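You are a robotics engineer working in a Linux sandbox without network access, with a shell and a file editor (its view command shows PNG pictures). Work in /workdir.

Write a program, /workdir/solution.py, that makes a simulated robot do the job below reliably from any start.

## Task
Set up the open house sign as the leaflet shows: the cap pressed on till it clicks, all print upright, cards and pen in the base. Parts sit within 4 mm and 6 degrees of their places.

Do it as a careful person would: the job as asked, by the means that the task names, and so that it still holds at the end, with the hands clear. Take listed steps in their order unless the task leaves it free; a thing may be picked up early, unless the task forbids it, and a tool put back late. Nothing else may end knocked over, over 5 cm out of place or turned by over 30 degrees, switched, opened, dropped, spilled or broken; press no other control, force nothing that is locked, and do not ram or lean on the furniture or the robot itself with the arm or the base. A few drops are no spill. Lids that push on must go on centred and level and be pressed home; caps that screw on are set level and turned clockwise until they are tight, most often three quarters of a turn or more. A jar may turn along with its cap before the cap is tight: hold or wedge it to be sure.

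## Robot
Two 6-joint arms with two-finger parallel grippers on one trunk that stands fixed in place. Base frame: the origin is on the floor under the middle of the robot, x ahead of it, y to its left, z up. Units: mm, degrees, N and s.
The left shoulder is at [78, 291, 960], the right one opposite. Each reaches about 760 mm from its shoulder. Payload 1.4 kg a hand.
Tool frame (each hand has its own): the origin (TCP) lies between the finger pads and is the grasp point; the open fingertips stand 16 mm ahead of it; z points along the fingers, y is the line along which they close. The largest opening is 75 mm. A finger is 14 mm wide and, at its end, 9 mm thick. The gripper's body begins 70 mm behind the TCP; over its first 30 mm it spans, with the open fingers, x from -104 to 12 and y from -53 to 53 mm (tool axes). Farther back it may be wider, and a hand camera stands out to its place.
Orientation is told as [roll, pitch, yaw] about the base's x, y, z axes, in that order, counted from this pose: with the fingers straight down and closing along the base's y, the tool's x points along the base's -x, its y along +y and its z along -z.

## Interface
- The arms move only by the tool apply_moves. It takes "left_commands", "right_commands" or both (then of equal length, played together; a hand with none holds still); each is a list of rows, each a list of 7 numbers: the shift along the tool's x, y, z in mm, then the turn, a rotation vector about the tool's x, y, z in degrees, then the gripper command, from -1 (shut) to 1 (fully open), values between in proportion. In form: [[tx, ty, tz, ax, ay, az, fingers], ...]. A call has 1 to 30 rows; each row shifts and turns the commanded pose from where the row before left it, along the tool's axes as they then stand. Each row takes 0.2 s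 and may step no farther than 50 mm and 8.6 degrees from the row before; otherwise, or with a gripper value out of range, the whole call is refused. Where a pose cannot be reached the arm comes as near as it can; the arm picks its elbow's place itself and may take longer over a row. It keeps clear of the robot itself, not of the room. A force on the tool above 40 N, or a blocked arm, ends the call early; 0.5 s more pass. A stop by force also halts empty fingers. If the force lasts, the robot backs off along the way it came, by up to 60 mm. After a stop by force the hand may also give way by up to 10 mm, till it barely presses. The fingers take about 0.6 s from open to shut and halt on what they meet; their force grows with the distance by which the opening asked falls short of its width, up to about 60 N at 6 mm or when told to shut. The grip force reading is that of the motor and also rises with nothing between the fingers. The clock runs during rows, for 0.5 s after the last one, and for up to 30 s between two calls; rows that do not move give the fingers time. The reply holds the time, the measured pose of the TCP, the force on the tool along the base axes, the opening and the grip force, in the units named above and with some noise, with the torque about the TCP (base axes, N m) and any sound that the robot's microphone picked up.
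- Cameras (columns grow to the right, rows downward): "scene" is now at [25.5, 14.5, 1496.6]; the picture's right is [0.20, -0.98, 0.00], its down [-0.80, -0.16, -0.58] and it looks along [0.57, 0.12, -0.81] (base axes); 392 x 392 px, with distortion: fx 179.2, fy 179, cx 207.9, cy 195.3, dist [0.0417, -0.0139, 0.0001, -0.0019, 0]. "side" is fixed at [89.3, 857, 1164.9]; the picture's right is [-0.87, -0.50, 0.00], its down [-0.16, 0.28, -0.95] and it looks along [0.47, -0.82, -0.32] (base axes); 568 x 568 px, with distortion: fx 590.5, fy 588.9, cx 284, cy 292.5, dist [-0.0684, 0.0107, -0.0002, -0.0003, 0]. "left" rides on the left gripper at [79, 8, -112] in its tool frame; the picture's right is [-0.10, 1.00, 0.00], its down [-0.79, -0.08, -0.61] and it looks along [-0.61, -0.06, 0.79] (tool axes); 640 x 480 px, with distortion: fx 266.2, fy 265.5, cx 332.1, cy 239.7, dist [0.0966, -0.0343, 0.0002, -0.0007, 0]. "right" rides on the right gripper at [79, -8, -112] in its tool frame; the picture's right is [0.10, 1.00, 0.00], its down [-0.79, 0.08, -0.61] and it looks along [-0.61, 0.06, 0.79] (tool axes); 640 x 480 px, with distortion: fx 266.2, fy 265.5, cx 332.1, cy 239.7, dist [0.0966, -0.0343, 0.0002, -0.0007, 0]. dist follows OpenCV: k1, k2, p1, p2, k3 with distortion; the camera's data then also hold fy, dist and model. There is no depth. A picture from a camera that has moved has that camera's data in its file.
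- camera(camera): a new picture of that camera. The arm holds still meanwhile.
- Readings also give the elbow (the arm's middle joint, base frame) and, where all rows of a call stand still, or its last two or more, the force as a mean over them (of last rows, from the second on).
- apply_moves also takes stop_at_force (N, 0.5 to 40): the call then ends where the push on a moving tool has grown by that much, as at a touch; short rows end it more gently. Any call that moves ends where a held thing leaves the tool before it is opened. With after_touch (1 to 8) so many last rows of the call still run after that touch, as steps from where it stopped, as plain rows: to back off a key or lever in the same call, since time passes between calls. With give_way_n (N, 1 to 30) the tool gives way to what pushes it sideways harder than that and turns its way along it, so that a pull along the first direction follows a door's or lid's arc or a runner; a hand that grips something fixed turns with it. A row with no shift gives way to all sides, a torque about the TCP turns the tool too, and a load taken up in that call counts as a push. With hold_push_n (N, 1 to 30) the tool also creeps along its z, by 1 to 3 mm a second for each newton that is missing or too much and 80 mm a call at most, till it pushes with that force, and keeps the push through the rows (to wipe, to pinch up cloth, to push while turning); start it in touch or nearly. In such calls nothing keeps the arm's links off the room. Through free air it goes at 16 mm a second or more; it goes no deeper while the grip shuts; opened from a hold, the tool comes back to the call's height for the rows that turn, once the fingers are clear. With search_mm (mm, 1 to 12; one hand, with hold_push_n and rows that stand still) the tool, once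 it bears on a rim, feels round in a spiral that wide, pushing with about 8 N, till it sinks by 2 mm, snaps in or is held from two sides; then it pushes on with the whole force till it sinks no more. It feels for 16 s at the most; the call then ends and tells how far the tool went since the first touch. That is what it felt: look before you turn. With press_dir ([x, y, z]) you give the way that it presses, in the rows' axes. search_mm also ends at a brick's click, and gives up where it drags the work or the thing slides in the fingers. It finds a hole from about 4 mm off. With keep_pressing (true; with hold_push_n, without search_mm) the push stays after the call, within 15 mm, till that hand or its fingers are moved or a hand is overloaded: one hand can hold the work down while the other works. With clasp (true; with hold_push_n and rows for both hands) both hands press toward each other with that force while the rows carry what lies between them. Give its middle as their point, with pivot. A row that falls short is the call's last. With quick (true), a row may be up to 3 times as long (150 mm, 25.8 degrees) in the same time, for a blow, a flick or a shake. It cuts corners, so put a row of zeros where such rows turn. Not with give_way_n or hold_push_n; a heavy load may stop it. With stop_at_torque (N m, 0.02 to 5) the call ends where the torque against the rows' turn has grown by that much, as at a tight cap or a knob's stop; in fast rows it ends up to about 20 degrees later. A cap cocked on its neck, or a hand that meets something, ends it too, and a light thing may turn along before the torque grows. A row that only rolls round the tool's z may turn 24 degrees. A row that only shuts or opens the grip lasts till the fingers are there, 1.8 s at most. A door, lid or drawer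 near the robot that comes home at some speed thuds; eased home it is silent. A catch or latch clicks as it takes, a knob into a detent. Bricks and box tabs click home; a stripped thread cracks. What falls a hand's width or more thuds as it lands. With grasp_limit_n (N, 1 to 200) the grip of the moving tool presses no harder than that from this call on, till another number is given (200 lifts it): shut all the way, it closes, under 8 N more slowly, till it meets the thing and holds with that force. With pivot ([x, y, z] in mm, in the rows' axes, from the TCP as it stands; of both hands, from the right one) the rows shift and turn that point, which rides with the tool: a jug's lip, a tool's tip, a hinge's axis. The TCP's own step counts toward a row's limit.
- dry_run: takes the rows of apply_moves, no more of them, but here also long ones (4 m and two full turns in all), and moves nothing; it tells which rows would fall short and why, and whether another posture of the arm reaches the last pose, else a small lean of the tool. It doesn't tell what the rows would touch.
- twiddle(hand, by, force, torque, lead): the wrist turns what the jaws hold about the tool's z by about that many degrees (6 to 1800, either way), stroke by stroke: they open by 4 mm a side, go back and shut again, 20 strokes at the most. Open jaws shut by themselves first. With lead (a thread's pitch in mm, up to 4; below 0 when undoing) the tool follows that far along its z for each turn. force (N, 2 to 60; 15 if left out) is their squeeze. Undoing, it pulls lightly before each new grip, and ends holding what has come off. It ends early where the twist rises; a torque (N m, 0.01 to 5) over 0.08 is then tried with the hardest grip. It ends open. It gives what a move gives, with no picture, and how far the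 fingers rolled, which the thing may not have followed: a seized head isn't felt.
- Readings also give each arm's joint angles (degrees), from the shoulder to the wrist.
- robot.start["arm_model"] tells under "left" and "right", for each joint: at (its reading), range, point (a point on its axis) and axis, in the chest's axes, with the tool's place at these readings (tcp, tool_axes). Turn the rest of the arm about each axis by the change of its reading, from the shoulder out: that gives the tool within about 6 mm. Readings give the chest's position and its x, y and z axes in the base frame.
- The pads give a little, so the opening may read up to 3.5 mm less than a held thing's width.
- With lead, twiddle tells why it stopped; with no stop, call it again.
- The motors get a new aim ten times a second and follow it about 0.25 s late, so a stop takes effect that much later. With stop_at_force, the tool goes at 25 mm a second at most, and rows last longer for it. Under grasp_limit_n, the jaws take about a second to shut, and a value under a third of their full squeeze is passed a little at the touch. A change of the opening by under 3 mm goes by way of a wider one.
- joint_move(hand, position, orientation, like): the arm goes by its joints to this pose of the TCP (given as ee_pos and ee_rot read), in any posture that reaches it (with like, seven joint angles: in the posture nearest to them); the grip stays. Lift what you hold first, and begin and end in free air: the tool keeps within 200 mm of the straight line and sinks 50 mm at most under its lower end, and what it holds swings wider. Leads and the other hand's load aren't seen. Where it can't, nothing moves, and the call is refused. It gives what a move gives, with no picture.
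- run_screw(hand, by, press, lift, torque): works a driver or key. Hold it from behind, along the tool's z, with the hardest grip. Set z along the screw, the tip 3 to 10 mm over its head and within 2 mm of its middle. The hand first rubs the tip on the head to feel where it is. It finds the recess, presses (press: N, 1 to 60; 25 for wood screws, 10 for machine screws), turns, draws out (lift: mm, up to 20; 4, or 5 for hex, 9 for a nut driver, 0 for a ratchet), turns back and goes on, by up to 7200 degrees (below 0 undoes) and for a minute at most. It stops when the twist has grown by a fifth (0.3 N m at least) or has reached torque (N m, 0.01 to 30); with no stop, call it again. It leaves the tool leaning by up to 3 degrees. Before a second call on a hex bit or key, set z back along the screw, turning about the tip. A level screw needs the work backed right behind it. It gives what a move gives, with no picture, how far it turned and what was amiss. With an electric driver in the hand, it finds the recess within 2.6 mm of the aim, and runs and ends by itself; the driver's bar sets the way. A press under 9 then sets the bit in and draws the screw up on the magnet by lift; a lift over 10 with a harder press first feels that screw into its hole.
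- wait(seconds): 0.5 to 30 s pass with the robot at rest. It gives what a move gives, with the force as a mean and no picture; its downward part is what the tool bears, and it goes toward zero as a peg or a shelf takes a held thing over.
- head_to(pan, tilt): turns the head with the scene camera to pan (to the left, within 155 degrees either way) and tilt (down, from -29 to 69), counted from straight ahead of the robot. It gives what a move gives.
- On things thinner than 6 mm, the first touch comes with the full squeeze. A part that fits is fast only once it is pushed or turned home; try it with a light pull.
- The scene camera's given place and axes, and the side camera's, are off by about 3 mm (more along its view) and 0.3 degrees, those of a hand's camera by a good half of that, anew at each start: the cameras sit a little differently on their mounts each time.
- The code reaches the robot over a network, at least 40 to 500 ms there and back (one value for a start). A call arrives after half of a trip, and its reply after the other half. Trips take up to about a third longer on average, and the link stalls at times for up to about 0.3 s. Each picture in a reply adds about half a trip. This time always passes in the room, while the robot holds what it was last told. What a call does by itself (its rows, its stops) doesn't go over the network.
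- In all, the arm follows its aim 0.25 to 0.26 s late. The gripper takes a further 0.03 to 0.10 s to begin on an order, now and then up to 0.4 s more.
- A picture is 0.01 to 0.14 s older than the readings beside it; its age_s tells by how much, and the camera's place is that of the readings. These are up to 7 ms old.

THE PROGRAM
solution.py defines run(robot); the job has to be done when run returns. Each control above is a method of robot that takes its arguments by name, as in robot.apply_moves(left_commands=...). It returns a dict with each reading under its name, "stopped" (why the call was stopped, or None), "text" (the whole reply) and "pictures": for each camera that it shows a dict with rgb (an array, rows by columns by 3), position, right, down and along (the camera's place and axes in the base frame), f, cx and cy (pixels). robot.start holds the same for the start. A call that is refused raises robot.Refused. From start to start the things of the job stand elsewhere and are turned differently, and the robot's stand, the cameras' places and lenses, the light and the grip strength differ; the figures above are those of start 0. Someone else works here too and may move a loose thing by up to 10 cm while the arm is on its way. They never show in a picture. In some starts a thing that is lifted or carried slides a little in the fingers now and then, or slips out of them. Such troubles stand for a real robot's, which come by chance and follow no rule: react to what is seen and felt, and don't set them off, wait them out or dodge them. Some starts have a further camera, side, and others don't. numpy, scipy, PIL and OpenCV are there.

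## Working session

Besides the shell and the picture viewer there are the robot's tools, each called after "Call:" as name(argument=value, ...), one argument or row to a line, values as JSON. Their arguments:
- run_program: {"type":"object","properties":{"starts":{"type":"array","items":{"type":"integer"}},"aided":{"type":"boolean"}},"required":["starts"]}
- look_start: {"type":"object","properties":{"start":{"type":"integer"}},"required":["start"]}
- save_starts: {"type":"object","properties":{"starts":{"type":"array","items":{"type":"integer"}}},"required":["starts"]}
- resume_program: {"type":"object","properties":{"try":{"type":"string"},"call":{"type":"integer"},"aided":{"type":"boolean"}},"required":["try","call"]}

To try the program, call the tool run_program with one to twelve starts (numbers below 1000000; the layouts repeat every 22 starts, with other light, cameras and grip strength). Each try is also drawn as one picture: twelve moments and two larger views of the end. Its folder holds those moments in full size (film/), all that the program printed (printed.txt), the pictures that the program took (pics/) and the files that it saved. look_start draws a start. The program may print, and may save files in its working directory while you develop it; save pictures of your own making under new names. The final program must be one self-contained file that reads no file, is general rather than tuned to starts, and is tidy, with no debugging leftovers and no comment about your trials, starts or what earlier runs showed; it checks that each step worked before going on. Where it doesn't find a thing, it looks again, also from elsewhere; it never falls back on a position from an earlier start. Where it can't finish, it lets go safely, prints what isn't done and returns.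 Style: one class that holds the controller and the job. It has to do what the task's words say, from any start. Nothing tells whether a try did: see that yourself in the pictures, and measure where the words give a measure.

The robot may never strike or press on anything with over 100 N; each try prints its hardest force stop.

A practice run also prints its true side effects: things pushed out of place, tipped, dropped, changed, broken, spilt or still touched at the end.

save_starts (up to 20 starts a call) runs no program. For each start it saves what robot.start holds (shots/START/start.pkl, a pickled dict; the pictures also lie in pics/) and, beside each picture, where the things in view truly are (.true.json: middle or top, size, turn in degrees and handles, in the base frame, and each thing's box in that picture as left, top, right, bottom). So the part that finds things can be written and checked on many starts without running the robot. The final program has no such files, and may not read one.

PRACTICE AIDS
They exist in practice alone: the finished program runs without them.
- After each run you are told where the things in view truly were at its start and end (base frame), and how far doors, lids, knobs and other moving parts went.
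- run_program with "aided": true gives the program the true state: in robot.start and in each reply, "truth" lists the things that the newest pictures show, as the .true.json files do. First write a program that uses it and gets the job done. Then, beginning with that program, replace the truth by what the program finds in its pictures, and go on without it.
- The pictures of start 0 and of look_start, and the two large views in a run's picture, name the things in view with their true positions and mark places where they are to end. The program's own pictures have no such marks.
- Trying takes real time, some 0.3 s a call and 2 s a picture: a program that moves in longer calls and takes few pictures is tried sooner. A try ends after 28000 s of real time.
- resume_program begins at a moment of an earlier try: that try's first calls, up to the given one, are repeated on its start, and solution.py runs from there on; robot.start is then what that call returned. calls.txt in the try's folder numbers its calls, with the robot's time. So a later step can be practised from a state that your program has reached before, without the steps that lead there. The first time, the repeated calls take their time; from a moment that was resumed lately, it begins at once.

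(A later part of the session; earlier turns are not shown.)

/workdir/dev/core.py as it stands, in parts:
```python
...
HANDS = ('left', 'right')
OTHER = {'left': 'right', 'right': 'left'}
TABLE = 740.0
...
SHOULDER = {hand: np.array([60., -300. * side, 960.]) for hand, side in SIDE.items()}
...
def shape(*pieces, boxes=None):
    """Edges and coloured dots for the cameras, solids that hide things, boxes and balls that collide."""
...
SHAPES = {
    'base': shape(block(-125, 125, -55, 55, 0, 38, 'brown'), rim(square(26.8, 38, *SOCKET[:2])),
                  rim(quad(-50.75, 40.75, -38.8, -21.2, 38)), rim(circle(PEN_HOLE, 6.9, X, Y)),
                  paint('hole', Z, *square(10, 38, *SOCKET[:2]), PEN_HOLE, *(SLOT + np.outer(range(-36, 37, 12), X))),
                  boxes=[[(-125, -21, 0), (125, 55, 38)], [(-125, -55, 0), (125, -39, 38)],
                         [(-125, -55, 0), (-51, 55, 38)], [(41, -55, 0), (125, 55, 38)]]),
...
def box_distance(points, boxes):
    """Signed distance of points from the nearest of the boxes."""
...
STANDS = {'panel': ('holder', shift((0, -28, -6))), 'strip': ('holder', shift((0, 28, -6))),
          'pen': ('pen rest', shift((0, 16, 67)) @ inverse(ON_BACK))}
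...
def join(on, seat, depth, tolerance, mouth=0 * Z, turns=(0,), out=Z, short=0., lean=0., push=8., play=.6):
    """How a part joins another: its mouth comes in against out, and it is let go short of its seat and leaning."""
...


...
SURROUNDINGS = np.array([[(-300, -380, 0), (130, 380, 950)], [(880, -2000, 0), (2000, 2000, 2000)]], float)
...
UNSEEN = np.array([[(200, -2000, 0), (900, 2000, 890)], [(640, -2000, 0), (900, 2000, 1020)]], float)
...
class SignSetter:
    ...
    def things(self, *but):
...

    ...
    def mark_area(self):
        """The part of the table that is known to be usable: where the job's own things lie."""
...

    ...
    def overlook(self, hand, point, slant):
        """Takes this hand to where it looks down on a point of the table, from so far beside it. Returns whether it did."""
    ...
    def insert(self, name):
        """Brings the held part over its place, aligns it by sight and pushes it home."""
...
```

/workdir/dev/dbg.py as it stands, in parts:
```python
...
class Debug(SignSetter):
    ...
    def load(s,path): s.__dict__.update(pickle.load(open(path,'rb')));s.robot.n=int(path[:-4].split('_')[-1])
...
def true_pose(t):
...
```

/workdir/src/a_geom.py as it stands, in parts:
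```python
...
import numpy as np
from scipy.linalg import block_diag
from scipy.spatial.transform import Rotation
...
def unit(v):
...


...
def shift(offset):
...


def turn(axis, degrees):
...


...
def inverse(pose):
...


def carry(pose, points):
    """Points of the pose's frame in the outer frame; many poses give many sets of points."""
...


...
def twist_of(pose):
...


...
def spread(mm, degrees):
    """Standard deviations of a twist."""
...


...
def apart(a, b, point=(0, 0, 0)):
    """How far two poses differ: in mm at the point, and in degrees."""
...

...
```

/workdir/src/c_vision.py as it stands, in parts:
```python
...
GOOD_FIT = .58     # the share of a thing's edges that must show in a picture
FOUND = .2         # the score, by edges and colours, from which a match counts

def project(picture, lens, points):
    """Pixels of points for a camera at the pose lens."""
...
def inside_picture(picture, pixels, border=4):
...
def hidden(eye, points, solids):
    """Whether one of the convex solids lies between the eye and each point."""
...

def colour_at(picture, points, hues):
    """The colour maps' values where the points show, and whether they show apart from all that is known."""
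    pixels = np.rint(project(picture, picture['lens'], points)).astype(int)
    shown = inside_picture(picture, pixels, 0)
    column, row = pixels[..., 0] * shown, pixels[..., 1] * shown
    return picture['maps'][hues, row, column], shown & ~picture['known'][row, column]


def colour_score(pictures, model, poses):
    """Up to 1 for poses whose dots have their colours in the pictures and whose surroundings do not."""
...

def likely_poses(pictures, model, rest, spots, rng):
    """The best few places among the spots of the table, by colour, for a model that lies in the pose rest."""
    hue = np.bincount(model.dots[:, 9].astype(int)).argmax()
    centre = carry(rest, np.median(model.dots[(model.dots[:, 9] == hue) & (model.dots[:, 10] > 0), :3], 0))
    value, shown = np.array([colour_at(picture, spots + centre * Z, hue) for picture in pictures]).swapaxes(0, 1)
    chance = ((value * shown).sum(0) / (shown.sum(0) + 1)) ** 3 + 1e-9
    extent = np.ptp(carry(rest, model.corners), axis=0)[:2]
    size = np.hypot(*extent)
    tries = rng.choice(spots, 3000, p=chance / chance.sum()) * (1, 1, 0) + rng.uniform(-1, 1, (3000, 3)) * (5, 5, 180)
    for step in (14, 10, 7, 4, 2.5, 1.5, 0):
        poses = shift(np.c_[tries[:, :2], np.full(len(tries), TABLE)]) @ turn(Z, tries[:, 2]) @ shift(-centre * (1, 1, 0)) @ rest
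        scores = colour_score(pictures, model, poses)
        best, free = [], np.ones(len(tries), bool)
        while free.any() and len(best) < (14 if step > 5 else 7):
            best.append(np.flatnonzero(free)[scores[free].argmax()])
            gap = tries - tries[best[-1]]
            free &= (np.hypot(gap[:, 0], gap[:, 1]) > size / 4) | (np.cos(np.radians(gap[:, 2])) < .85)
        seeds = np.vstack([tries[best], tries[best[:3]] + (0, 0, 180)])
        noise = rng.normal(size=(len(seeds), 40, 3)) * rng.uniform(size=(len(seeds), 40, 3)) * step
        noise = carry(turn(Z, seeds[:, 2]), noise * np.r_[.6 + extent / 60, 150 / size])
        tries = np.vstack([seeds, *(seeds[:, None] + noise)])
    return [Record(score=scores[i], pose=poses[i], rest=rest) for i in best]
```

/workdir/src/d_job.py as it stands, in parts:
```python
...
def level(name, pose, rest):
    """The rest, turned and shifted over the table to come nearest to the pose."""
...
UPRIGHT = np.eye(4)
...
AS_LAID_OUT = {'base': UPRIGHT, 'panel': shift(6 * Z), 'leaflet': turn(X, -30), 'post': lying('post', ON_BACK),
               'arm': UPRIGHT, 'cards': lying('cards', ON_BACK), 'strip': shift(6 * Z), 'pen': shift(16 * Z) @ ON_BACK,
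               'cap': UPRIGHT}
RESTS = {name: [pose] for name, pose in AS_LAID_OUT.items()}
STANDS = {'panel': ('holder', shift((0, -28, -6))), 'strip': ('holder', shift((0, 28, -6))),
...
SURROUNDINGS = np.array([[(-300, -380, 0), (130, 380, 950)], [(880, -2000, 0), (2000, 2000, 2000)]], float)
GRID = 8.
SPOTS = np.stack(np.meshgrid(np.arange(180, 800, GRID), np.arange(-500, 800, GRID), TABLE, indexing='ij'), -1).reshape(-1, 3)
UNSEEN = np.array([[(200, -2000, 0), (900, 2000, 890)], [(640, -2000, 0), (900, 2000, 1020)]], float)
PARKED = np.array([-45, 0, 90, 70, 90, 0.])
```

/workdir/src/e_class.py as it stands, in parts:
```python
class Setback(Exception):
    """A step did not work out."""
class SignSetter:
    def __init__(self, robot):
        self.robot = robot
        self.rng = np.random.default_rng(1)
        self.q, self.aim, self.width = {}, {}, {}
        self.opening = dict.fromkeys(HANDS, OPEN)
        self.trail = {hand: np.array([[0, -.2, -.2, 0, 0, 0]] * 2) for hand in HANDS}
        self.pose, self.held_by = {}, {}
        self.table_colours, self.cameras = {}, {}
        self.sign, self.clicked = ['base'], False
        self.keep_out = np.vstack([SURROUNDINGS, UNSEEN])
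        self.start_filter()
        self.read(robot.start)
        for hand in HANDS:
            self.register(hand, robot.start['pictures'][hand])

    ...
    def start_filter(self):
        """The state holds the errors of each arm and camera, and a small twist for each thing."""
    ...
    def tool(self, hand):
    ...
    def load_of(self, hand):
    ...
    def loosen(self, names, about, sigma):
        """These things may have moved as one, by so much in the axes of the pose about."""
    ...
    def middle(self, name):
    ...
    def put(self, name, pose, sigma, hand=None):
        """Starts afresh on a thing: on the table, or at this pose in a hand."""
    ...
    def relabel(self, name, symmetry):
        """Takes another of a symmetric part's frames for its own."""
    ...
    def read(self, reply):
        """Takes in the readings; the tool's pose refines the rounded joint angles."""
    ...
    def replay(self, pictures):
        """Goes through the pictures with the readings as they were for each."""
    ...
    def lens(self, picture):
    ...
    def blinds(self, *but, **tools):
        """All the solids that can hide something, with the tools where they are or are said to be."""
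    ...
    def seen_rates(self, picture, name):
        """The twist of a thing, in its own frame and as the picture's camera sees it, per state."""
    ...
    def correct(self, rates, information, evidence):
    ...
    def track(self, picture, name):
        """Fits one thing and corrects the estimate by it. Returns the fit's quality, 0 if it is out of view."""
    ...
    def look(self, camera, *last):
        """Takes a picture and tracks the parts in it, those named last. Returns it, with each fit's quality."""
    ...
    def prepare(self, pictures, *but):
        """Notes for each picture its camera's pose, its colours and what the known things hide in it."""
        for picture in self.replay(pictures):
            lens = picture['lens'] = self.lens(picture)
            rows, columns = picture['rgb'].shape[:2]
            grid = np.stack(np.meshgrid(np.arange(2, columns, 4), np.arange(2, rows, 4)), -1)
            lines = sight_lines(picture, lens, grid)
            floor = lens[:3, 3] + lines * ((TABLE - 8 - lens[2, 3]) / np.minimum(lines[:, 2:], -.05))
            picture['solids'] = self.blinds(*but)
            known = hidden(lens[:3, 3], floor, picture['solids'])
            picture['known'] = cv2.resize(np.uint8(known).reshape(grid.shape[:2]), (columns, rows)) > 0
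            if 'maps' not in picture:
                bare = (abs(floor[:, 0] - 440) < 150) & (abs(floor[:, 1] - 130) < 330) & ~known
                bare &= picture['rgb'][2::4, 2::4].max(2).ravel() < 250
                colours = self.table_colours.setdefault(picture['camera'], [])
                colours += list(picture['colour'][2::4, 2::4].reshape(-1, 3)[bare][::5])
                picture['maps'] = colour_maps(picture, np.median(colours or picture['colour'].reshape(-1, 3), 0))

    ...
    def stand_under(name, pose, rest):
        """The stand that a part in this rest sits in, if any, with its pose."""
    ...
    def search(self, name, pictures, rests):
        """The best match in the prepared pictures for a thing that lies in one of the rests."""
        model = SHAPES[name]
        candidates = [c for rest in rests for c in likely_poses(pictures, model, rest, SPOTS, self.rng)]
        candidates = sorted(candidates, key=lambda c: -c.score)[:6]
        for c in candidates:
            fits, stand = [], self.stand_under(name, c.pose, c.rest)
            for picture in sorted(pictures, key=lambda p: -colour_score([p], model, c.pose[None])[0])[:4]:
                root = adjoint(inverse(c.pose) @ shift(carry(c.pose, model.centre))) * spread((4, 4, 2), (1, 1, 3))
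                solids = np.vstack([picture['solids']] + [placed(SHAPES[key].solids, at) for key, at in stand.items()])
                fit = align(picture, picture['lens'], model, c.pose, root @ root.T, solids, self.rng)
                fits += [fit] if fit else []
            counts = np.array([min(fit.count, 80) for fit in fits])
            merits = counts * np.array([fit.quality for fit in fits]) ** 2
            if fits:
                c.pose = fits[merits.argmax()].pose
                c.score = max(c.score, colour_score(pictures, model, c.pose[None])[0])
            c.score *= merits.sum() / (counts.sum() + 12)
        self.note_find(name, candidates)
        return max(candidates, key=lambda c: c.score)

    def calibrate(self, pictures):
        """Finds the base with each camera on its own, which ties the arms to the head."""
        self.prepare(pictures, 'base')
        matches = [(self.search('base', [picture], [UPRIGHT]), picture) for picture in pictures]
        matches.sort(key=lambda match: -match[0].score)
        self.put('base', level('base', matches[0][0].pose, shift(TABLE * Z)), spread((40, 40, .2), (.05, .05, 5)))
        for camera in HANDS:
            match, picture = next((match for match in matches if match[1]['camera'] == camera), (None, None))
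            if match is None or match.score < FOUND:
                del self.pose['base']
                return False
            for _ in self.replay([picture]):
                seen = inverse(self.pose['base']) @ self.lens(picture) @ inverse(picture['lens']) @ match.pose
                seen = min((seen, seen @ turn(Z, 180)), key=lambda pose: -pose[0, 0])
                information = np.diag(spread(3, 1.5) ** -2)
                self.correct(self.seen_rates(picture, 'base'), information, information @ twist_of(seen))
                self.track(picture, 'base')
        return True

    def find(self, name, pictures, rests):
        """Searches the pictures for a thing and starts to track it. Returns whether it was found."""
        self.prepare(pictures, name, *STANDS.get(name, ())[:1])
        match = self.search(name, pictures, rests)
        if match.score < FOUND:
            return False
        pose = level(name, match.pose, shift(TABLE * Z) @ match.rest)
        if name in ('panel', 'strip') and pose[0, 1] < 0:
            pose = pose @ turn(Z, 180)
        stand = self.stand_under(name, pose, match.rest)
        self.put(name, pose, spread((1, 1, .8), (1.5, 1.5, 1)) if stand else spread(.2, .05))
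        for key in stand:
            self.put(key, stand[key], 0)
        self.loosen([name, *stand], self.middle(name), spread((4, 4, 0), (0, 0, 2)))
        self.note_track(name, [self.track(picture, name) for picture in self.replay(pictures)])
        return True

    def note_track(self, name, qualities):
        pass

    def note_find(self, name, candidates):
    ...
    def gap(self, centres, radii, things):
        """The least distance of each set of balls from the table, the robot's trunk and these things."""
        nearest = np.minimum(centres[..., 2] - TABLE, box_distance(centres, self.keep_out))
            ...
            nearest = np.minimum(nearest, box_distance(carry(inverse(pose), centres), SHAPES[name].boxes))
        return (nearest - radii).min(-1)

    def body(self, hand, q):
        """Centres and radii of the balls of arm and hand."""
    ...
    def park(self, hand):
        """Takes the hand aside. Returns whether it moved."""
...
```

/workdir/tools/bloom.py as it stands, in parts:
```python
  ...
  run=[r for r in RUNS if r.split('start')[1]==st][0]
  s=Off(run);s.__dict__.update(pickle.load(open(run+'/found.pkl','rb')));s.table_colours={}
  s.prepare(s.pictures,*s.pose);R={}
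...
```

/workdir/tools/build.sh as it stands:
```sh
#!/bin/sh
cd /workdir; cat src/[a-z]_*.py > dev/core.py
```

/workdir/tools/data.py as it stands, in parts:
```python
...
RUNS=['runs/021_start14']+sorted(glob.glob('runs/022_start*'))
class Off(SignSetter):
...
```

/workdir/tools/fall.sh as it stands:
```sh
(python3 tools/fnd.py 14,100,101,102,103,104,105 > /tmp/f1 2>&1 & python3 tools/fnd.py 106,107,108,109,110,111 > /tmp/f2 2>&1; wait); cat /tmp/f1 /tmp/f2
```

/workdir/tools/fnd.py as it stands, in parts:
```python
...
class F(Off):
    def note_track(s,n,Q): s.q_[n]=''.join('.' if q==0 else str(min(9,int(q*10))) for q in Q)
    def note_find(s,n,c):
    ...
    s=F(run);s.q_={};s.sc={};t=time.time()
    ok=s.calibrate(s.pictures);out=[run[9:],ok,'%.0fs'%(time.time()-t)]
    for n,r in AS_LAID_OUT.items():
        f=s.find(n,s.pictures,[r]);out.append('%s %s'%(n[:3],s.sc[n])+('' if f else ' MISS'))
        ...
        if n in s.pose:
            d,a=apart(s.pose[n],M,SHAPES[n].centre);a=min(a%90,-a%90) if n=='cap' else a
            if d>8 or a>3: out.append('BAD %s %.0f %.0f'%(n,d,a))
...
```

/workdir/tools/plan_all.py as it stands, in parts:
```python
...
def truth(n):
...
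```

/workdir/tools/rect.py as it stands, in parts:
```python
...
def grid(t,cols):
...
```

View /workdir/view/a.png

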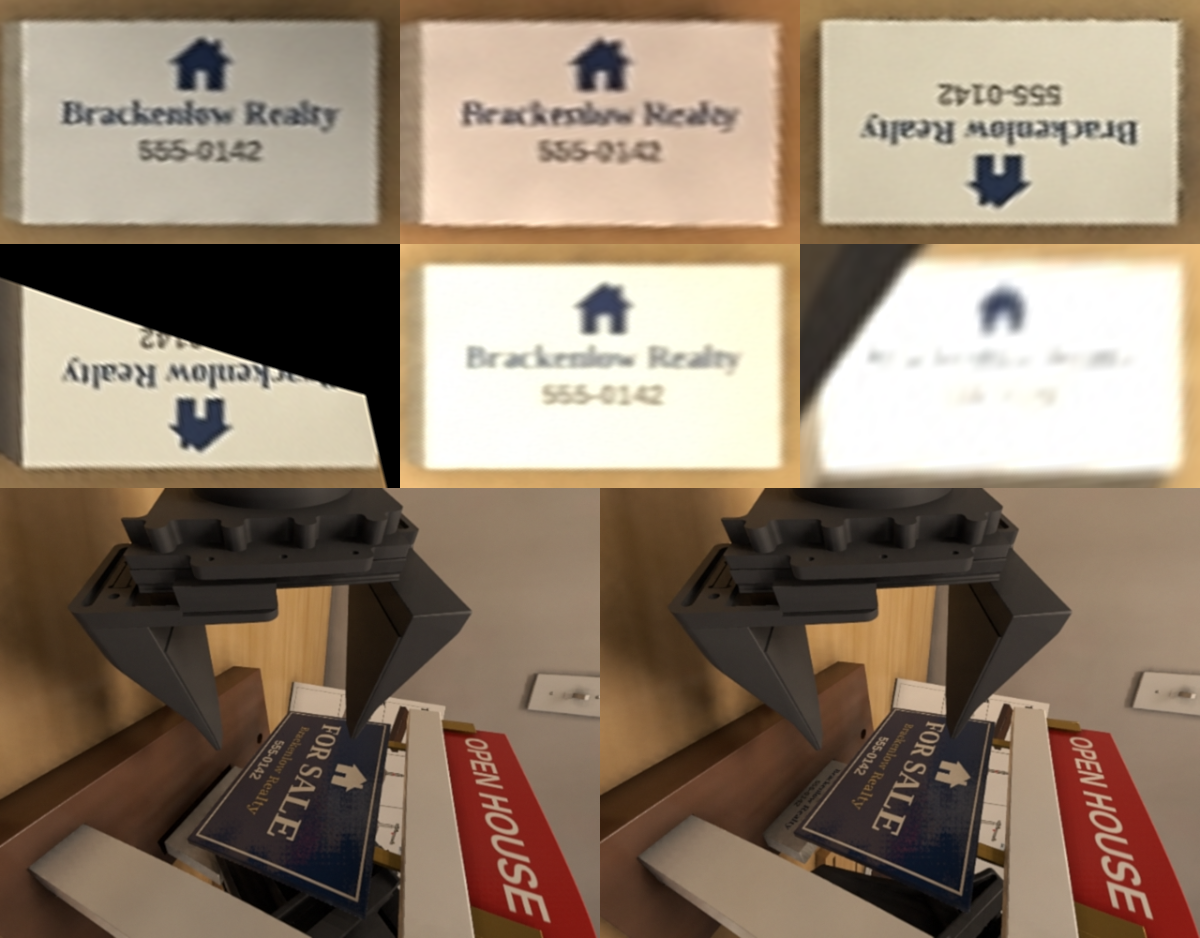

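```bash
cd /workdir; python3 - <<'E'
p='src/c_vision.py';s=open(p).read()
s=s.replace('''def likely_poses(pictures, model, rest, spots, rng):
    """The best few places among the spots of the table, by colour, for a model that lies in the pose rest."""
''','''def likely_poses(pictures, model, rest, scope, rng):
    """The best few places, by colour, for a model that lies in the pose rest, turned by up to scope from the robot."""
''')
s=s.replace("colour_at(picture, spots + centre * Z, hue)","colour_at(picture, SPOTS + centre * Z, hue)")
s=s.replace("rng.choice(spots, 3000, p=chance / chance.sum()) * (1, 1, 0) + rng.uniform(-1, 1, (3000, 3)) * (5, 5, 180)",
 "rng.choice(SPOTS, 3000, p=chance / chance.sum()) + rng.uniform(-1, 1, (3000, 3)) * (5, 5, scope) - (0, 0, TABLE + 90)")
s=s.replace("        scores = colour_score(pictures, model, poses)\n","        scores = colour_score(pictures, model, poses) - (abs((tries[:, 2] + 270) % 360 - 180) > scope)\n")
s=s.replace('''def colour_at(picture, points, hues):
    """The colour maps' values where the points show, and whether they show apart from all that is known."""
    pixels = np.rint(project(picture, picture['lens'], points)).astype(int)
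    shown = inside_picture(picture, pixels, 0)
    column, row = pixels[..., 0] * shown, pixels[..., 1] * shown
    return picture['maps'][hues, row, column], shown & ~picture['known'][row, column]
''','''def pixels_of(picture, points):
    """Rows and columns of points in a prepared picture, and whether they lie in it."""
    pixels = np.rint(project(picture, picture['lens'], points)).astype(int)
    inside = inside_picture(picture, pixels, 0)
    return (pixels[..., 1] * inside, pixels[..., 0] * inside), inside


def colour_at(picture, points, hues):
    """The colour maps' values where the points show, and whether they show apart from all that is known."""
    at, inside = pixels_of(picture, points)
    return picture['maps'][(hues, *at)], inside & ~picture['known'][at]
''')
s+='''
def logo_on_top(pictures, pose):
    """Whether the cards' dark logo shows in the upper half of their faces, in this pose, rather than in the lower."""
    darker = 0
    for picture, side in itertools.product(pictures, (-1, 1)):
        spots = carry(pose, [(x, 8 * side, z) for z in (41, 10) for x in (-2, 0, 2)])
        at, inside = pixels_of(picture, spots)
        if inside.all() and not picture['known'][at].any() and unit(picture['lens'][:3, 3] - spots[0]) @ pose[:3, 1] * side > .2:
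            darker += picture['colour'][at][:, 0] @ np.repeat((-1, 1), 3)
    return darker > 0


def lay_of_land(pictures):
    """For each spot, how far it lies inside the table's edge, and how high something unknown may stand on it."""
    levels = SPOTS + np.arange(0, 320, 16)[:, None, None] * Z
    bare, filled, seen = np.zeros(len(SPOTS), bool), np.ones(levels.shape[:2], bool), np.zeros(len(SPOTS), int)
    for picture in pictures:
        table = cv2.blur(picture['maps'][0], (3, 3)) > .5
        empty = table | picture['sheen'] | (cv2.dilate(np.uint8(picture['known']), np.ones((9, 9))) > 0) & ~picture['hands']
        at, inside = pixels_of(picture, levels)
        filled &= ~(inside & empty[at] & ~picture['hands'][at])
        bare |= (inside & table[at] & ~picture['known'][at])[0]
        seen += (inside & ~picture['hands'][at])[0]
    return bare, filled, seen

'''
s=s.replace("FOUND = .2 ","""GRID = 8.          # mm between the spots of the table that are searched
SPOTS = np.stack(np.meshgrid(np.arange(180, 860, GRID), np.arange(-500, 860, GRID), TABLE, indexing='ij'), -1).reshape(-1, 3)
FOUND = .2 """)
open(p,'w').write(s)
p='src/d_job.py';s=open(p).read()
a=s.index("GRID = 8.");b=s.index("UNSEEN =");s=s[:a]+s[b:]
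s=s.replace("RESTS = {","FACING = {'leaflet': 30, 'panel': 90, 'strip': 90}     # as laid out, they face the robot within so many degrees\nRESTS = {")
open(p,'w').write(s)
p='src/e_class.py';s=open(p).read()
s=s.replace("""        candidates = [c for rest in rests for c in likely_poses(pictures, model, rest, SPOTS, self.rng)]
""","""        candidates = [c for rest in rests for c in likely_poses(
            pictures, model, rest, FACING.get(name, 180) if rest is AS_LAID_OUT[name] else 180, self.rng)]
""")
s=s.replace("""        if name in ('panel', 'strip') and pose[0, 1] < 0:
            pose = pose @ turn(Z, 180)
""","")
s=s.replace("""        self.note_track(name, [self.track(picture, name) for picture in self.replay(pictures)])
""","""        self.note_track(name, [self.track(picture, name) for picture in self.replay(pictures)])
        if name == 'cards':
            self.prepare(pictures, name)
            if not logo_on_top(pictures, self.pose[name]):
                self.relabel(name, shift(51 * Z) @ turn(Y, 180))
""")
s=s.replace("""            picture['solids'] = self.blinds(*but)
            known = hidden(lens[:3, 3], floor, picture['solids'])
            picture['known'] = cv2.resize(np.uint8(known).reshape(grid.shape[:2]), (columns, rows)) > 0
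""","""            picture['solids'] = self.blinds(*but)
            for key, solids in (('hands', self.blinds(*self.pose)), ('known', picture['solids'])):
                known = hidden(lens[:3, 3], floor, solids)
                picture[key] = cv2.resize(np.uint8(known).reshape(grid.shape[:2]), (columns, rows)) > 0
""")
a=s.index("    def calibrate(");b=s.index("    def find(")
s=s[:a]+'''    def calibrate(self, camera, pictures):
        """Finds the base in this camera's pictures alone and ties the camera to it. Returns whether it did."""
        self.prepare(pictures, 'base')
        matches = sorted(((self.search('base', [picture], [UPRIGHT]), picture) for picture in pictures),
                         key=lambda match: -match[0].score)
        self.note_track(camera, [m[0].score for m in matches])
        if not matches or matches[0][0].score < FOUND:
            return False
        match, picture = matches[0]
        if 'base' not in self.pose:
            self.put('base', level('base', match.pose, shift(TABLE * Z)), spread((40, 40, .2), (.05, .05, 5)))
        for picture in self.replay([picture]):
            seen = inverse(self.pose['base']) @ self.lens(picture) @ inverse(picture['lens']) @ match.pose
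            seen = max((seen, seen @ turn(Z, 180)), key=lambda pose: pose[0, 0])
            information = np.diag(spread(4, 2) ** -2)
            self.correct(self.seen_rates(picture, 'base'), information, information @ twist_of(seen))
        self.note_track('b', [self.track(picture, 'base') for picture in self.replay([picture for _, picture in matches])])
        return True

'''+s[b:]
open(p,'w').write(s)
p='tools/fnd.py';s=open(p).read()
s=s.replace("s.q_[n]=''","s.q_[n]=s.q_.get(n,'')+' '+''").replace("ok=s.calibrate(s.pictures);","ok=[int(s.calibrate(c,[p for p in s.pictures if p['camera']==c])) for c in ('left','right')];s.track(s.pictures[-1],'base');ok=str(ok)+s.q_['left']+s.q_['right']+s.q_['b'];")
s=s.replace("for n,r in AS_LAID_OUT.items():","for n,r in list(AS_LAID_OUT.items())[1:]:")
s=s.replace("d,a=apart(s.pose[n],M,","M=s.pose['base']@inverse(true_pose(s.truth['base'])[1])@M if n!='base' else M;d,a=apart(s.pose[n],M,")
open(p,'w').write(s)
E
sh tools/build.sh; sh tools/fall.sh
```

```text
start14 [0, 1] 1100 4320 9999 5s pan 39/7/0 lea 31/3/0 pos 28/12/19 arm 34/10/10 car 58/18/55 str 36/15/0 pen 39/18/18 cap 47/0/45 21s
start100 [1, 1] 5433 5542 9999 9999 5s pan 47/12/0 lea 53/5/0 pos 45/23/11 arm 51/16/12 car 71/12/66 str 34/5/0 pen 23/14/14 cap 62/0/56 23s
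start101 [1, 0] 4441 1111 9999 5s pan 31/5/0 lea 49/3/0 pos 35/11/19 arm 30/14/0 car 66/0/62 str 36/14/0 pen 42/13/13 cap 37/0/34 22s
start102 [1, 1] 3210 3220 8998 9999 5s pan 61/7/0 lea 56/21/0 pos 37/15/21 arm 38/7/6 car 66/19/63 str 48/17/0 pen 43/20/20 cap 65/0/65 21s
start103 [1, 1] 5442 4210 9999 999. 5s pan 43/5/0 lea 66/18/0 pos 49/17/18 arm 37/8/13 car 46/7/43 str 47/16/0 pen 39/25/25 cap 49/0/44 21s
start104 [1, 1] 5543 5332 9999 9999 5s pan 46/8/0 lea 61/12/0 pos 55/24/21 arm 51/12/14 car 57/0/54 str 33/13/0 pen 19/10/10 MISS cap 66/0/65 21s
start105 [1, 1] 4200 3310 9899 9999 5s pan 44/6/0 lea 41/9/0 pos 49/43/26 arm 47/6/12 car 59/10/55 str 29/16/0 pen 32/20/20 cap 58/0/57 21s
start106 [1, 1] 5540 5554 9999 9999 6s pan 53/7/0 lea 59/9/0 pos 51/21/9 arm 52/9/9 car 58/8/53 str 28/1/0 pen 26/23/23 cap 53/0/52 BAD pen 353 13 21s
start107 [1, 1] 3211 5444 9999 9989 5s pan 45/6/0 lea 56/12/0 pos 43/18/14 arm 42/6/9 car 69/12/65 str 35/15/0 pen 26/16/16 cap 54/0/53 23s
start108 [1, 1] 5543 4110 9999 9999 5s pan 36/7/0 lea 56/24/0 pos 51/19/24 arm 46/6/14 car 77/19/73 str 42/21/0 pen 35/10/10 cap 43/0/41 22s
start109 [1, 1] 3322 5430 9999 9989 5s pan 49/6/0 lea 56/18/0 pos 48/25/0 arm 44/12/11 car 60/12/57 str 37/21/0 pen 37/18/18 cap 57/8/55 21s
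start110 [1, 1] 4421 4111 9999 9999 5s pan 41/7/0 lea 60/15/0 pos 44/15/11 arm 42/8/10 car 78/12/73 str 35/12/0 pen 34/16/16 cap 60/0/58 21s
start111 [1, 1] 5211 2000 9999 9.99 5s pan 50/15/0 lea 53/5/0 pos 59/35/16 arm 44/12/14 car 62/17/62 str 48/22/0 pen 47/15/15 cap 55/0/54 21s
```

```bash
cd /workdir; python3 - <<'E'
p='src/c_vision.py';s=open(p).read()
a=s.index("def lay_of_land(")
s=s[:a]+'''def lay_of_land(pictures):
    """How far each spot lies inside the table's edge, and which cells over the spots something unknown may fill."""
    cells = SPOTS + np.arange(1, 40)[:, None, None] * GRID * Z
    filled, bare, seen = np.ones(cells.shape[:2], bool), 0, 0
    for picture in pictures:
        table = cv2.blur(picture['maps'][0], (3, 3)) > .4
        known = cv2.dilate(np.uint8(picture['known'] & ~picture['hands']), np.ones((13, 13))) > 0
        at, inside = pixels_of(picture, cells)
        inside &= ~picture['hands'][at]
        filled &= ~(inside & (table | known)[at])
        value, shown = colour_at(picture, SPOTS, 0)
        bare, seen = bare + shown * (value > .4), seen + shown
    _, labels, sizes, _ = cv2.connectedComponentsWithStats(np.uint8(bare > .4 * seen).reshape(SPOT_GRID), connectivity=4)
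    outline = cv2.convexHull(cv2.findNonZero(np.uint8(labels == sizes[1:, -1].argmax() + 1)))
    inset = GRID * ndimage.distance_transform_edt(np.pad(cv2.fillConvexPoly(np.zeros(SPOT_GRID, np.uint8), outline, 1), 1))[1:-1, 1:-1]
    return inset, np.logical_and.accumulate(filled).reshape(-1, *SPOT_GRID) & (inset > 20) & (seen > 0).reshape(SPOT_GRID)

'''
s=s.replace("SPOTS = np.stack(np.meshgrid(np.arange(180, 860, GRID), np.arange(-500, 860, GRID), TABLE, indexing='ij'), -1).reshape(-1, 3)",
"SPOT_GRID = (85, 170)\nSPOTS = np.argwhere(np.ones((*SPOT_GRID, 1))) * GRID + (180, -500, TABLE)")
open(p,'w').write(s)
p='src/a_geom.py';s=open(p).read()
s=s.replace("from scipy.linalg","from scipy import ndimage\nfrom scipy.linalg")
open(p,'w').write(s)
E
sh tools/build.sh; cat > tools/land.py <<'E'
import sys; sys.path.insert(0,'tools')
from data import *
t=[]
for run in RUNS[:12]:
  s=Off(run);s.__dict__.update(pickle.load(open(run+'/found.pkl','rb')));s.table_colours={}
  s.prepare(s.pictures);t0=time.time();inset,filled=lay_of_land(s.pictures);h=filled.sum(0)*GRID
  im=np.zeros(SPOT_GRID+(3,),np.uint8);im[inset>0]=(90,160,200);im[h>0]=cv2.applyColorMap(np.uint8(np.clip(h*1.5,0,255)),cv2.COLORMAP_JET)[h>0]
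  for n,M in s.things().items():
    im[(box_distance(carry(inverse(M),SPOTS+12*Z),SHAPES[n].boxes)<5).reshape(SPOT_GRID)]=255
  im=cv2.resize(im[::-1,::-1],None,fx=3,fy=3,interpolation=0);cv2.putText(im,run[9:],(4,18),0,.6,(0,255,255),2);t.append(im)
print(time.time()-t0)
cv2.imwrite('view/a.png',np.vstack([np.hstack(t[i:i+3]) for i in range(0,12,3)]))
E
python3 tools/land.py
```

```text
0.6808037757873535
```

View /workdir/view/a.png

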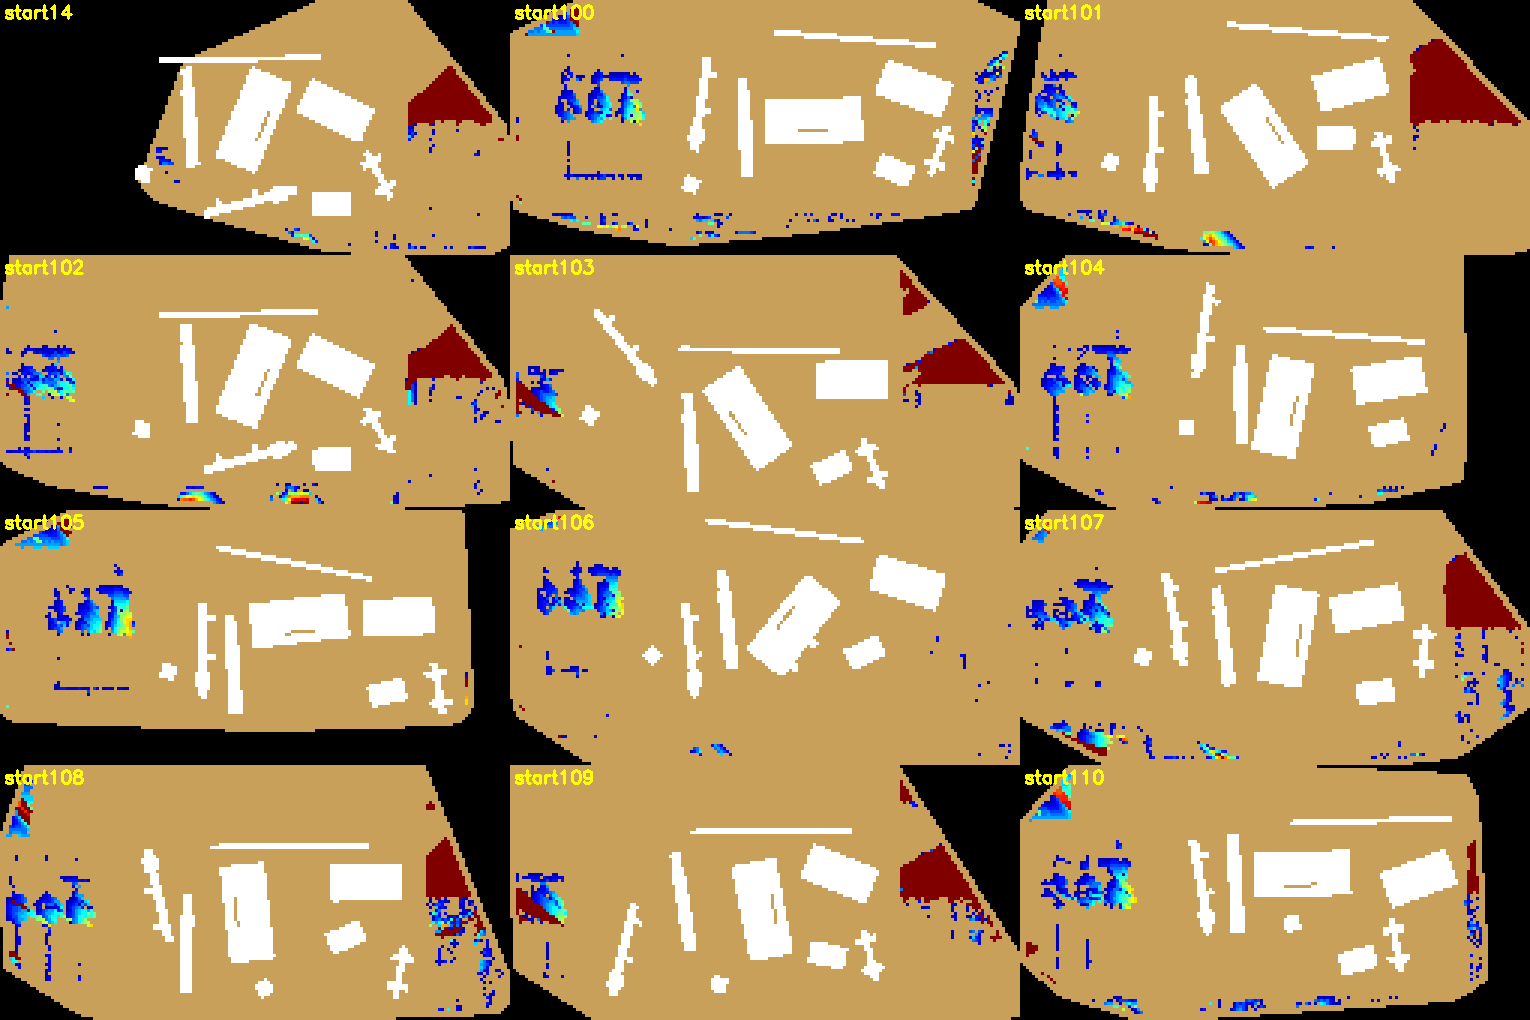

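```bash
cd /workdir; python3 - <<'E'
p='src/c_vision.py';s=open(p).read()
a=s.index("def lay_of_land(")
s=s[:a]+'''def clutter_boxes(pictures):
    """Boxes round the low things on the table that are not the job's: no picture shows the table through them."""
    cells = SPOTS + np.arange(1, 20)[:, None, None] * GRID * Z
    filled = np.ones(cells.shape[:2], bool)
    for picture in pictures:
        known = cv2.dilate(np.uint8(picture['known'] & ~picture['hands']), np.ones((13, 13))) > 0
        at, inside = pixels_of(picture, cells)
        filled &= ~(inside & ((known | (cv2.blur(picture['maps'][0], (3, 3)) > .4)) & ~picture['hands'])[at])
    height = np.logical_and.accumulate(filled).sum(0)
    labels, count = ndimage.label(ndimage.binary_opening(((height > 0) & (height < len(cells))).reshape(SPOT_GRID)))
    heaps = [labels.ravel() == label + 1 for label in range(count)]
    return [(SPOTS[heap].min(0), SPOTS[heap].max(0) + np.percentile(height[heap], 90) * GRID * Z)
            for heap in heaps if heap.sum() > 20]

'''
s=s.replace("FOUND = .2         # the score, by edges and colours, from which a match counts","FOUND = .2         # the score, by edges and colours, from which a match counts")
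open(p,'w').write(s)

p='src/e_class.py';s=open(p).read()
s=s.replace('''        """The best match in the prepared pictures for a thing that lies in one of the rests."""''','''        """The best match in the prepared pictures for a thing that lies in one of the rests, and the best elsewhere."""''')
s=s.replace('''        return max(candidates, key=lambda c: c.score)
''','''        candidates.sort(key=lambda c: -c.score)
        reach = np.linalg.norm(np.ptp(model.corners, axis=0)) / 2
        elsewhere = [c for c in candidates if apart(c.pose, candidates[0].pose, model.centre)[0] > reach]
        return candidates[0], (elsewhere + [Record(score=0, pose=candidates[0].pose)])[0]
''')
s=s.replace("self.search('base', [picture], [UPRIGHT]), picture)","self.search('base', [picture], [UPRIGHT])[0], picture)")
s=s.replace("matches[0][0].score < FOUND:","matches[0][0].score < FOUND / 2:")
s=s.replace("""            seen = max((seen, seen @ turn(Z, 180)), key=lambda pose: pose[0, 0])
""","""            if seen[0, 0] < .95 or np.linalg.norm(seen[:3, 3]) > 90:
                return False
""")
a=s.index("    def find(");b=s.index("    def note_track(")
s=s[:a]+'''    def accept(self, name, match, pictures):
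        """Starts to track a thing that was found."""
        pose = level(name, match.pose, shift(TABLE * Z) @ match.rest)
        stand = self.stand_under(name, pose, match.rest)
        self.put(name, pose, spread((1, 1, .8), (1.5, 1.5, 1)) if stand or name == 'leaflet' else spread(.3, .2))
        for key in stand:
            self.put(key, stand[key], 0)
        self.loosen([name, *stand], self.middle(name), spread((4, 4, 0), (0, 0, 2)))
        self.note_track(name, [self.track(picture, name) for picture in self.replay(pictures)])
        if name == 'cards':
            self.prepare(pictures, name)
            if not logo_on_top(pictures, self.pose[name]):
                self.relabel(name, shift(51 * Z) @ turn(Y, 180))

'''+s[b:]
s=s.replace("""        return (nearest - radii).min(-1)

    def body(""","""        return np.minimum(nearest - radii, np.maximum(box_distance(centres, self.clutter) - radii, 3)).min(-1)

    def body(""")
s=s.replace('''from the table, the robot's trunk and these things."""''','''from the table, the room and these things; clutter may be brushed."""''')
s=s.replace("        self.keep_out = np.vstack([SURROUNDINGS, UNSEEN])\n","        self.keep_out, self.clutter = np.vstack([SURROUNDINGS, UNSEEN]), []\n")
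open(p,'w').write(s)
E
cat > src/h_run.py <<'E'
    # ------------------------------------------------------------ finding things

    def survey(self):
        """Pictures of the whole table from above, by each free hand in turn."""
        pictures = []
        for hand, spots in (('left', ((360, 180), (560, 180), (560, 450), (360, 480))),
                            ('right', ((360, -170), (560, -130), (540, 110), (370, 110)))):
            if not self.load_of(hand):
                self.park(OTHER[hand])
                for x, y in spots:
                    if self.overlook(hand, np.array([x, y, TABLE]), -X * (x - 120) / 2):
                        pictures.append(self.look(hand))
        return pictures

    def look_over(self, point, hands):
        """A picture of the table round a point, from a new side, by the first of the hands that gets there."""
        for hand in hands:
            if not self.load_of(hand):
                if np.linalg.norm(self.tool(OTHER[hand])[:2, 3] - point[:2]) < 280:
                    self.park(OTHER[hand])
                slant = unit(SHOULDER[hand] * (1, 1, 0) - point * (1, 1, 0)) * 150
                if self.overlook(hand, np.r_[point[:2], TABLE], carry(turn(Z, self.rng.uniform(-60, 60)), slant)):
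                    return [self.look(hand)]
        return []

    def find(self, name, pictures, rests):
        """Searches for a thing, and adds pictures from elsewhere till one match stands out."""
        for attempt in range(7):
            if pictures:
                self.prepare(pictures, name, *STANDS.get(name, ())[:1])
                match, rival = self.search(name, pictures, rests)
                if match.score > max(FOUND * (1.4 - .2 * min(attempt, 3)), 1.4 * rival.score):
                    return self.accept(name, match, pictures)
            if not pictures or attempt == 3:
                pictures += self.survey()
            else:
                point = carry((match, rival)[attempt % 4 == 1].pose, SHAPES[name].centre)
                pictures += self.look_over(point, HANDS[::1 if (point[1] > 0) == (attempt % 4 != 2) else -1])
        raise Setback('the %s is not to be found' % name)

    def find_everything(self):
        self.start_filter()
        self.read(self.robot.head_to(pan=12, tilt=52))
        pictures = self.survey()
        for hand in HANDS:
            for _ in range(4):
                if self.calibrate(hand, [picture for picture in pictures if picture['camera'] == hand]):
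                    break
                pictures += self.look_over(self.pose['base'][:3, 3] if self.pose else np.array([480., 140, 0]), [hand])
            else:
                raise Setback('the base is not to be found')
        for hand in HANDS:
            self.park(hand)
        pictures.append(self.look('scene'))
        for name in list(AS_LAID_OUT)[1:]:
            self.find(name, pictures, [AS_LAID_OUT[name]])
        self.prepare(pictures)
        self.keep_out, self.clutter = SURROUNDINGS, clutter_boxes(pictures)
        self.mark_area()


def run(robot):
    SignSetter(robot).find_everything()
E
sh tools/build.sh
cat > tools/fnd.py <<'E'
import sys; sys.path.insert(0,'tools')
from data import *
class F(Off):
    def note_track(s,n,Q): s.q_[n]=s.q_.get(n,'')+' '+''.join('.' if q==0 else str(min(9,int(q*10))) for q in Q)
for run in [r for r in RUNS if len(sys.argv)<2 or r.split('start')[1] in sys.argv[1].split(',')]:
    s=F(run);s.q_={};s.sc={};t=time.time()
    ok=[int(s.calibrate(c,[p for p in s.pictures if p['camera']==c])) for c in HANDS];s.track(s.pictures[-1],'base');out=[run[9:],ok,s.q_['b']]
    for n,r in list(AS_LAID_OUT.items())[1:]:
        s.prepare(s.pictures,n,*STANDS.get(n,())[:1]);m,v=s.search(n,s.pictures,[r]);s.accept(n,m,s.pictures)
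        out.append('%s %d/%d'%(n[:3],100*m.score,100*v.score)+('' if m.score>max(.28,1.4*v.score) else '?'))
    for t_ in s.truth.values():
        n,M=true_pose(t_)
        M=s.pose['base']@inverse(true_pose(s.truth['base'])[1])@M if n!='base' else M;d,a=apart(s.pose[n],M,SHAPES[n].centre);a=min(a%90,-a%90) if n=='cap' else a
        if d>8 or a>3: out.append('BAD %s %.0f %.0f'%(n,d,a))
    s.prepare(s.pictures);s.keep_out,s.clutter=SURROUNDINGS,clutter_boxes(s.pictures);s.mark_area()
    print(*out,'%.0fs'%(time.time()-t),[np.r_[a[:2],b].astype(int).tolist() for a,b in s.clutter],flush=True)
    pickle.dump({k:v for k,v in s.__dict__.items() if k not in('pictures','robot','cameras')},open(run+'/found.pkl','wb'))
E
sh tools/fall.sh; cat tools/plan2.py | head -50
```

```text
start14 [1, 1]  8998 9999 pan 55/0 lea 31/2 pos 33/10 arm 34/6 car 58/19 str 37/0 pen 40/4 cap 44/0 39s [[180, 268, 220, 420, 850], [180, 460, 228, 548, 855], [204, 20, 228, 124, 868], [220, 588, 244, 660, 828], [364, 500, 468, 636, 812], [380, 772, 444, 796, 768], [484, 660, 540, 748, 804], [508, 756, 564, 820, 788], [724, 828, 852, 852, 780]]
start100 [1, 1]  9999 9999 pan 47/2 lea 53/5 pos 44/10 arm 51/11 car 71/0 str 34/0 pen 3/1? cap 62/0 BAD pen 1034 20 36s [[180, 180, 236, 308, 852], [188, -340, 284, -260, 836], [228, 572, 260, 628, 868], [244, 660, 284, 756, 836], [324, -484, 420, -380, 820], [508, -500, 564, -412, 788], [532, 508, 668, 652, 796], [540, 500, 620, 564, 834], [556, 668, 612, 724, 788], [764, 676, 836, 844, 788]]
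start101 [1, 1]  9999 9969 pan 42/0 lea 13/2? pos 31/13 arm 30/8 car 66/0 str 28/6 pen 38/10 cap 44/0 31s [[180, 260, 228, 380, 860], [180, 556, 220, 636, 832], [244, 644, 284, 772, 868], [532, 708, 660, 844, 804]]
start102 [1, 1]  8998 9999 pan 61/0 lea 56/3 pos 38/16 arm 38/7 car 68/17 str 48/6 pen 44/17 cap 69/0 27s [[180, 508, 228, 548, 792], [188, 260, 220, 380, 860], [204, 596, 236, 652, 827], [476, 660, 612, 820, 812], [756, 828, 852, 852, 783]]
start103 [1, 1]  9999 999. pan 43/4 lea 66/2 pos 47/20 arm 37/5 car 46/15 str 45/3 pen 44/0 cap 49/0 39s [[444, 732, 508, 796, 796]]
start104 [1, 1]  9999 9999 pan 46/0 lea 61/12 pos 55/18 arm 52/13 car 56/0 str 33/11 pen 29/0 cap 66/0 39s [[196, -228, 236, -100, 868], [292, -420, 380, -340, 796], [348, -500, 396, -460, 795], [404, -364, 476, -332, 764], [444, -492, 492, -428, 772], [476, 556, 564, 628, 812], [476, 724, 564, 796, 780], [484, 644, 564, 708, 788], [596, 572, 612, 660, 764], [716, 732, 852, 852, 867]]
start105 [1, 1]  9899 9999 pan 44/0 lea 41/9 pos 50/0 arm 48/5 car 59/11 str 29/6 pen 42/15 cap 60/0 43s [[180, -412, 220, -372, 798], [180, -164, 252, -100, 812], [196, 12, 252, 68, 852], [196, 396, 284, 748, 868], [204, 292, 276, 364, 868], [244, -428, 372, -388, 836], [340, -500, 396, -476, 844], [524, 500, 660, 652, 836], [532, 668, 620, 724, 776], [756, 676, 828, 852, 788]]
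start106 [1, 1]  9999 9999 pan 53/0 lea 59/6 pos 52/13 arm 53/12 car 56/13 str 28/0 pen 25/24? cap 54/0 BAD pen 358 13 39s [[572, 556, 716, 644, 828], [588, 644, 700, 716, 788], [604, 724, 668, 780, 764], [812, 724, 852, 852, 788]]
start107 [1, 1]  9999 9989 pan 45/5 lea 56/10 pos 40/13 arm 42/5 car 71/0 str 33/9 pen 26/8? cap 53/0 39s [[180, -460, 244, -404, 804], [180, 316, 228, 508, 828], [228, 620, 268, 700, 825], [532, 612, 668, 748, 804], [540, 780, 612, 828, 773], [772, 780, 852, 852, 880]]
start108 [1, 1]  9999 9999 pan 36/0 lea 56/3 pos 50/16 arm 45/5 car 77/17 str 42/8 pen 36/0 cap 42/0 37s [[428, 692, 508, 764, 812], [428, 796, 500, 852, 788], [436, 604, 516, 684, 817], [668, 772, 844, 852, 860]]
start109 [1, 1]  9999 9989 pan 49/0 lea 56/4 pos 47/23 arm 45/15 car 60/7 str 37/0 pen 40/0 cap 57/0 29s [[444, 708, 540, 796, 820]]
start110 [1, 1]  9999 9999 pan 41/0 lea 60/15 pos 43/13 arm 43/12 car 77/0 str 35/10 pen 37/12 cap 59/0 42s [[180, -404, 244, -332, 796], [180, -156, 220, -84, 820], [180, -12, 236, 60, 860], [196, 244, 228, 292, 793], [468, 548, 612, 708, 820], [500, 724, 564, 772, 772], [716, 724, 852, 852, 868]]
start111 [1, 1]  9999 9.99 pan 50/0 lea 53/4 pos 59/14 arm 45/5 car 62/16 str 51/9 pen 41/13 cap 53/0 42s [[196, 612, 236, 660, 819], [484, 660, 604, 812, 812], [780, 820, 852, 852, 796]]
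import sys;sys.path.insert(0,'/workdir/tools')
from plan_all import *
B={0:(558,112,-75),1:(447,206,17),2:(394,176,-6),5:(549,135,-38),6:(536,36,-51),9:(543,58,-40),11:(445,180,-54),12:(486,34,-55),13:(543,216,-31),14:(437,167,-64),18:(506,107,-38),19:(514,136,-11),20:(472,174,-49),10:(457,150,-133)}
for n in map(int,sys.argv[1:]):
    s=make(n);x,y,a=B[n];s.pose['base']=shift((x,y,TABLE))@turn(Z,float(a));out=''
    for name,j in JOINS.items():
        t=time.time();th=s.things();starts=s.picking(name,th);ends={h:c.min(0) for h,c in s.joining(name,th).items()};txt=''
        try:
          for k in range(4):
            h,g,m=s.first_move(name,starts,ends);txt+=h[0]+str(g)
            if m is None: break
            if m[1] is None:
                txt+='T';s.pose[name]=m[0];starts=s.picking(name,s.things())
            else:
                txt+='H';starts={k:np.full(len(GRASPS[name].grip),np.inf) for k in HANDS};starts[OTHER[h]][m[1]]=0
        except Setback as e: txt+='FAIL'
        out+=' %s %s (%.0fs)'%(name,txt,time.time()-t)
        s.pose[name]=s.pose[j.on]@j.seat
    print(n,out,flush=True)
```

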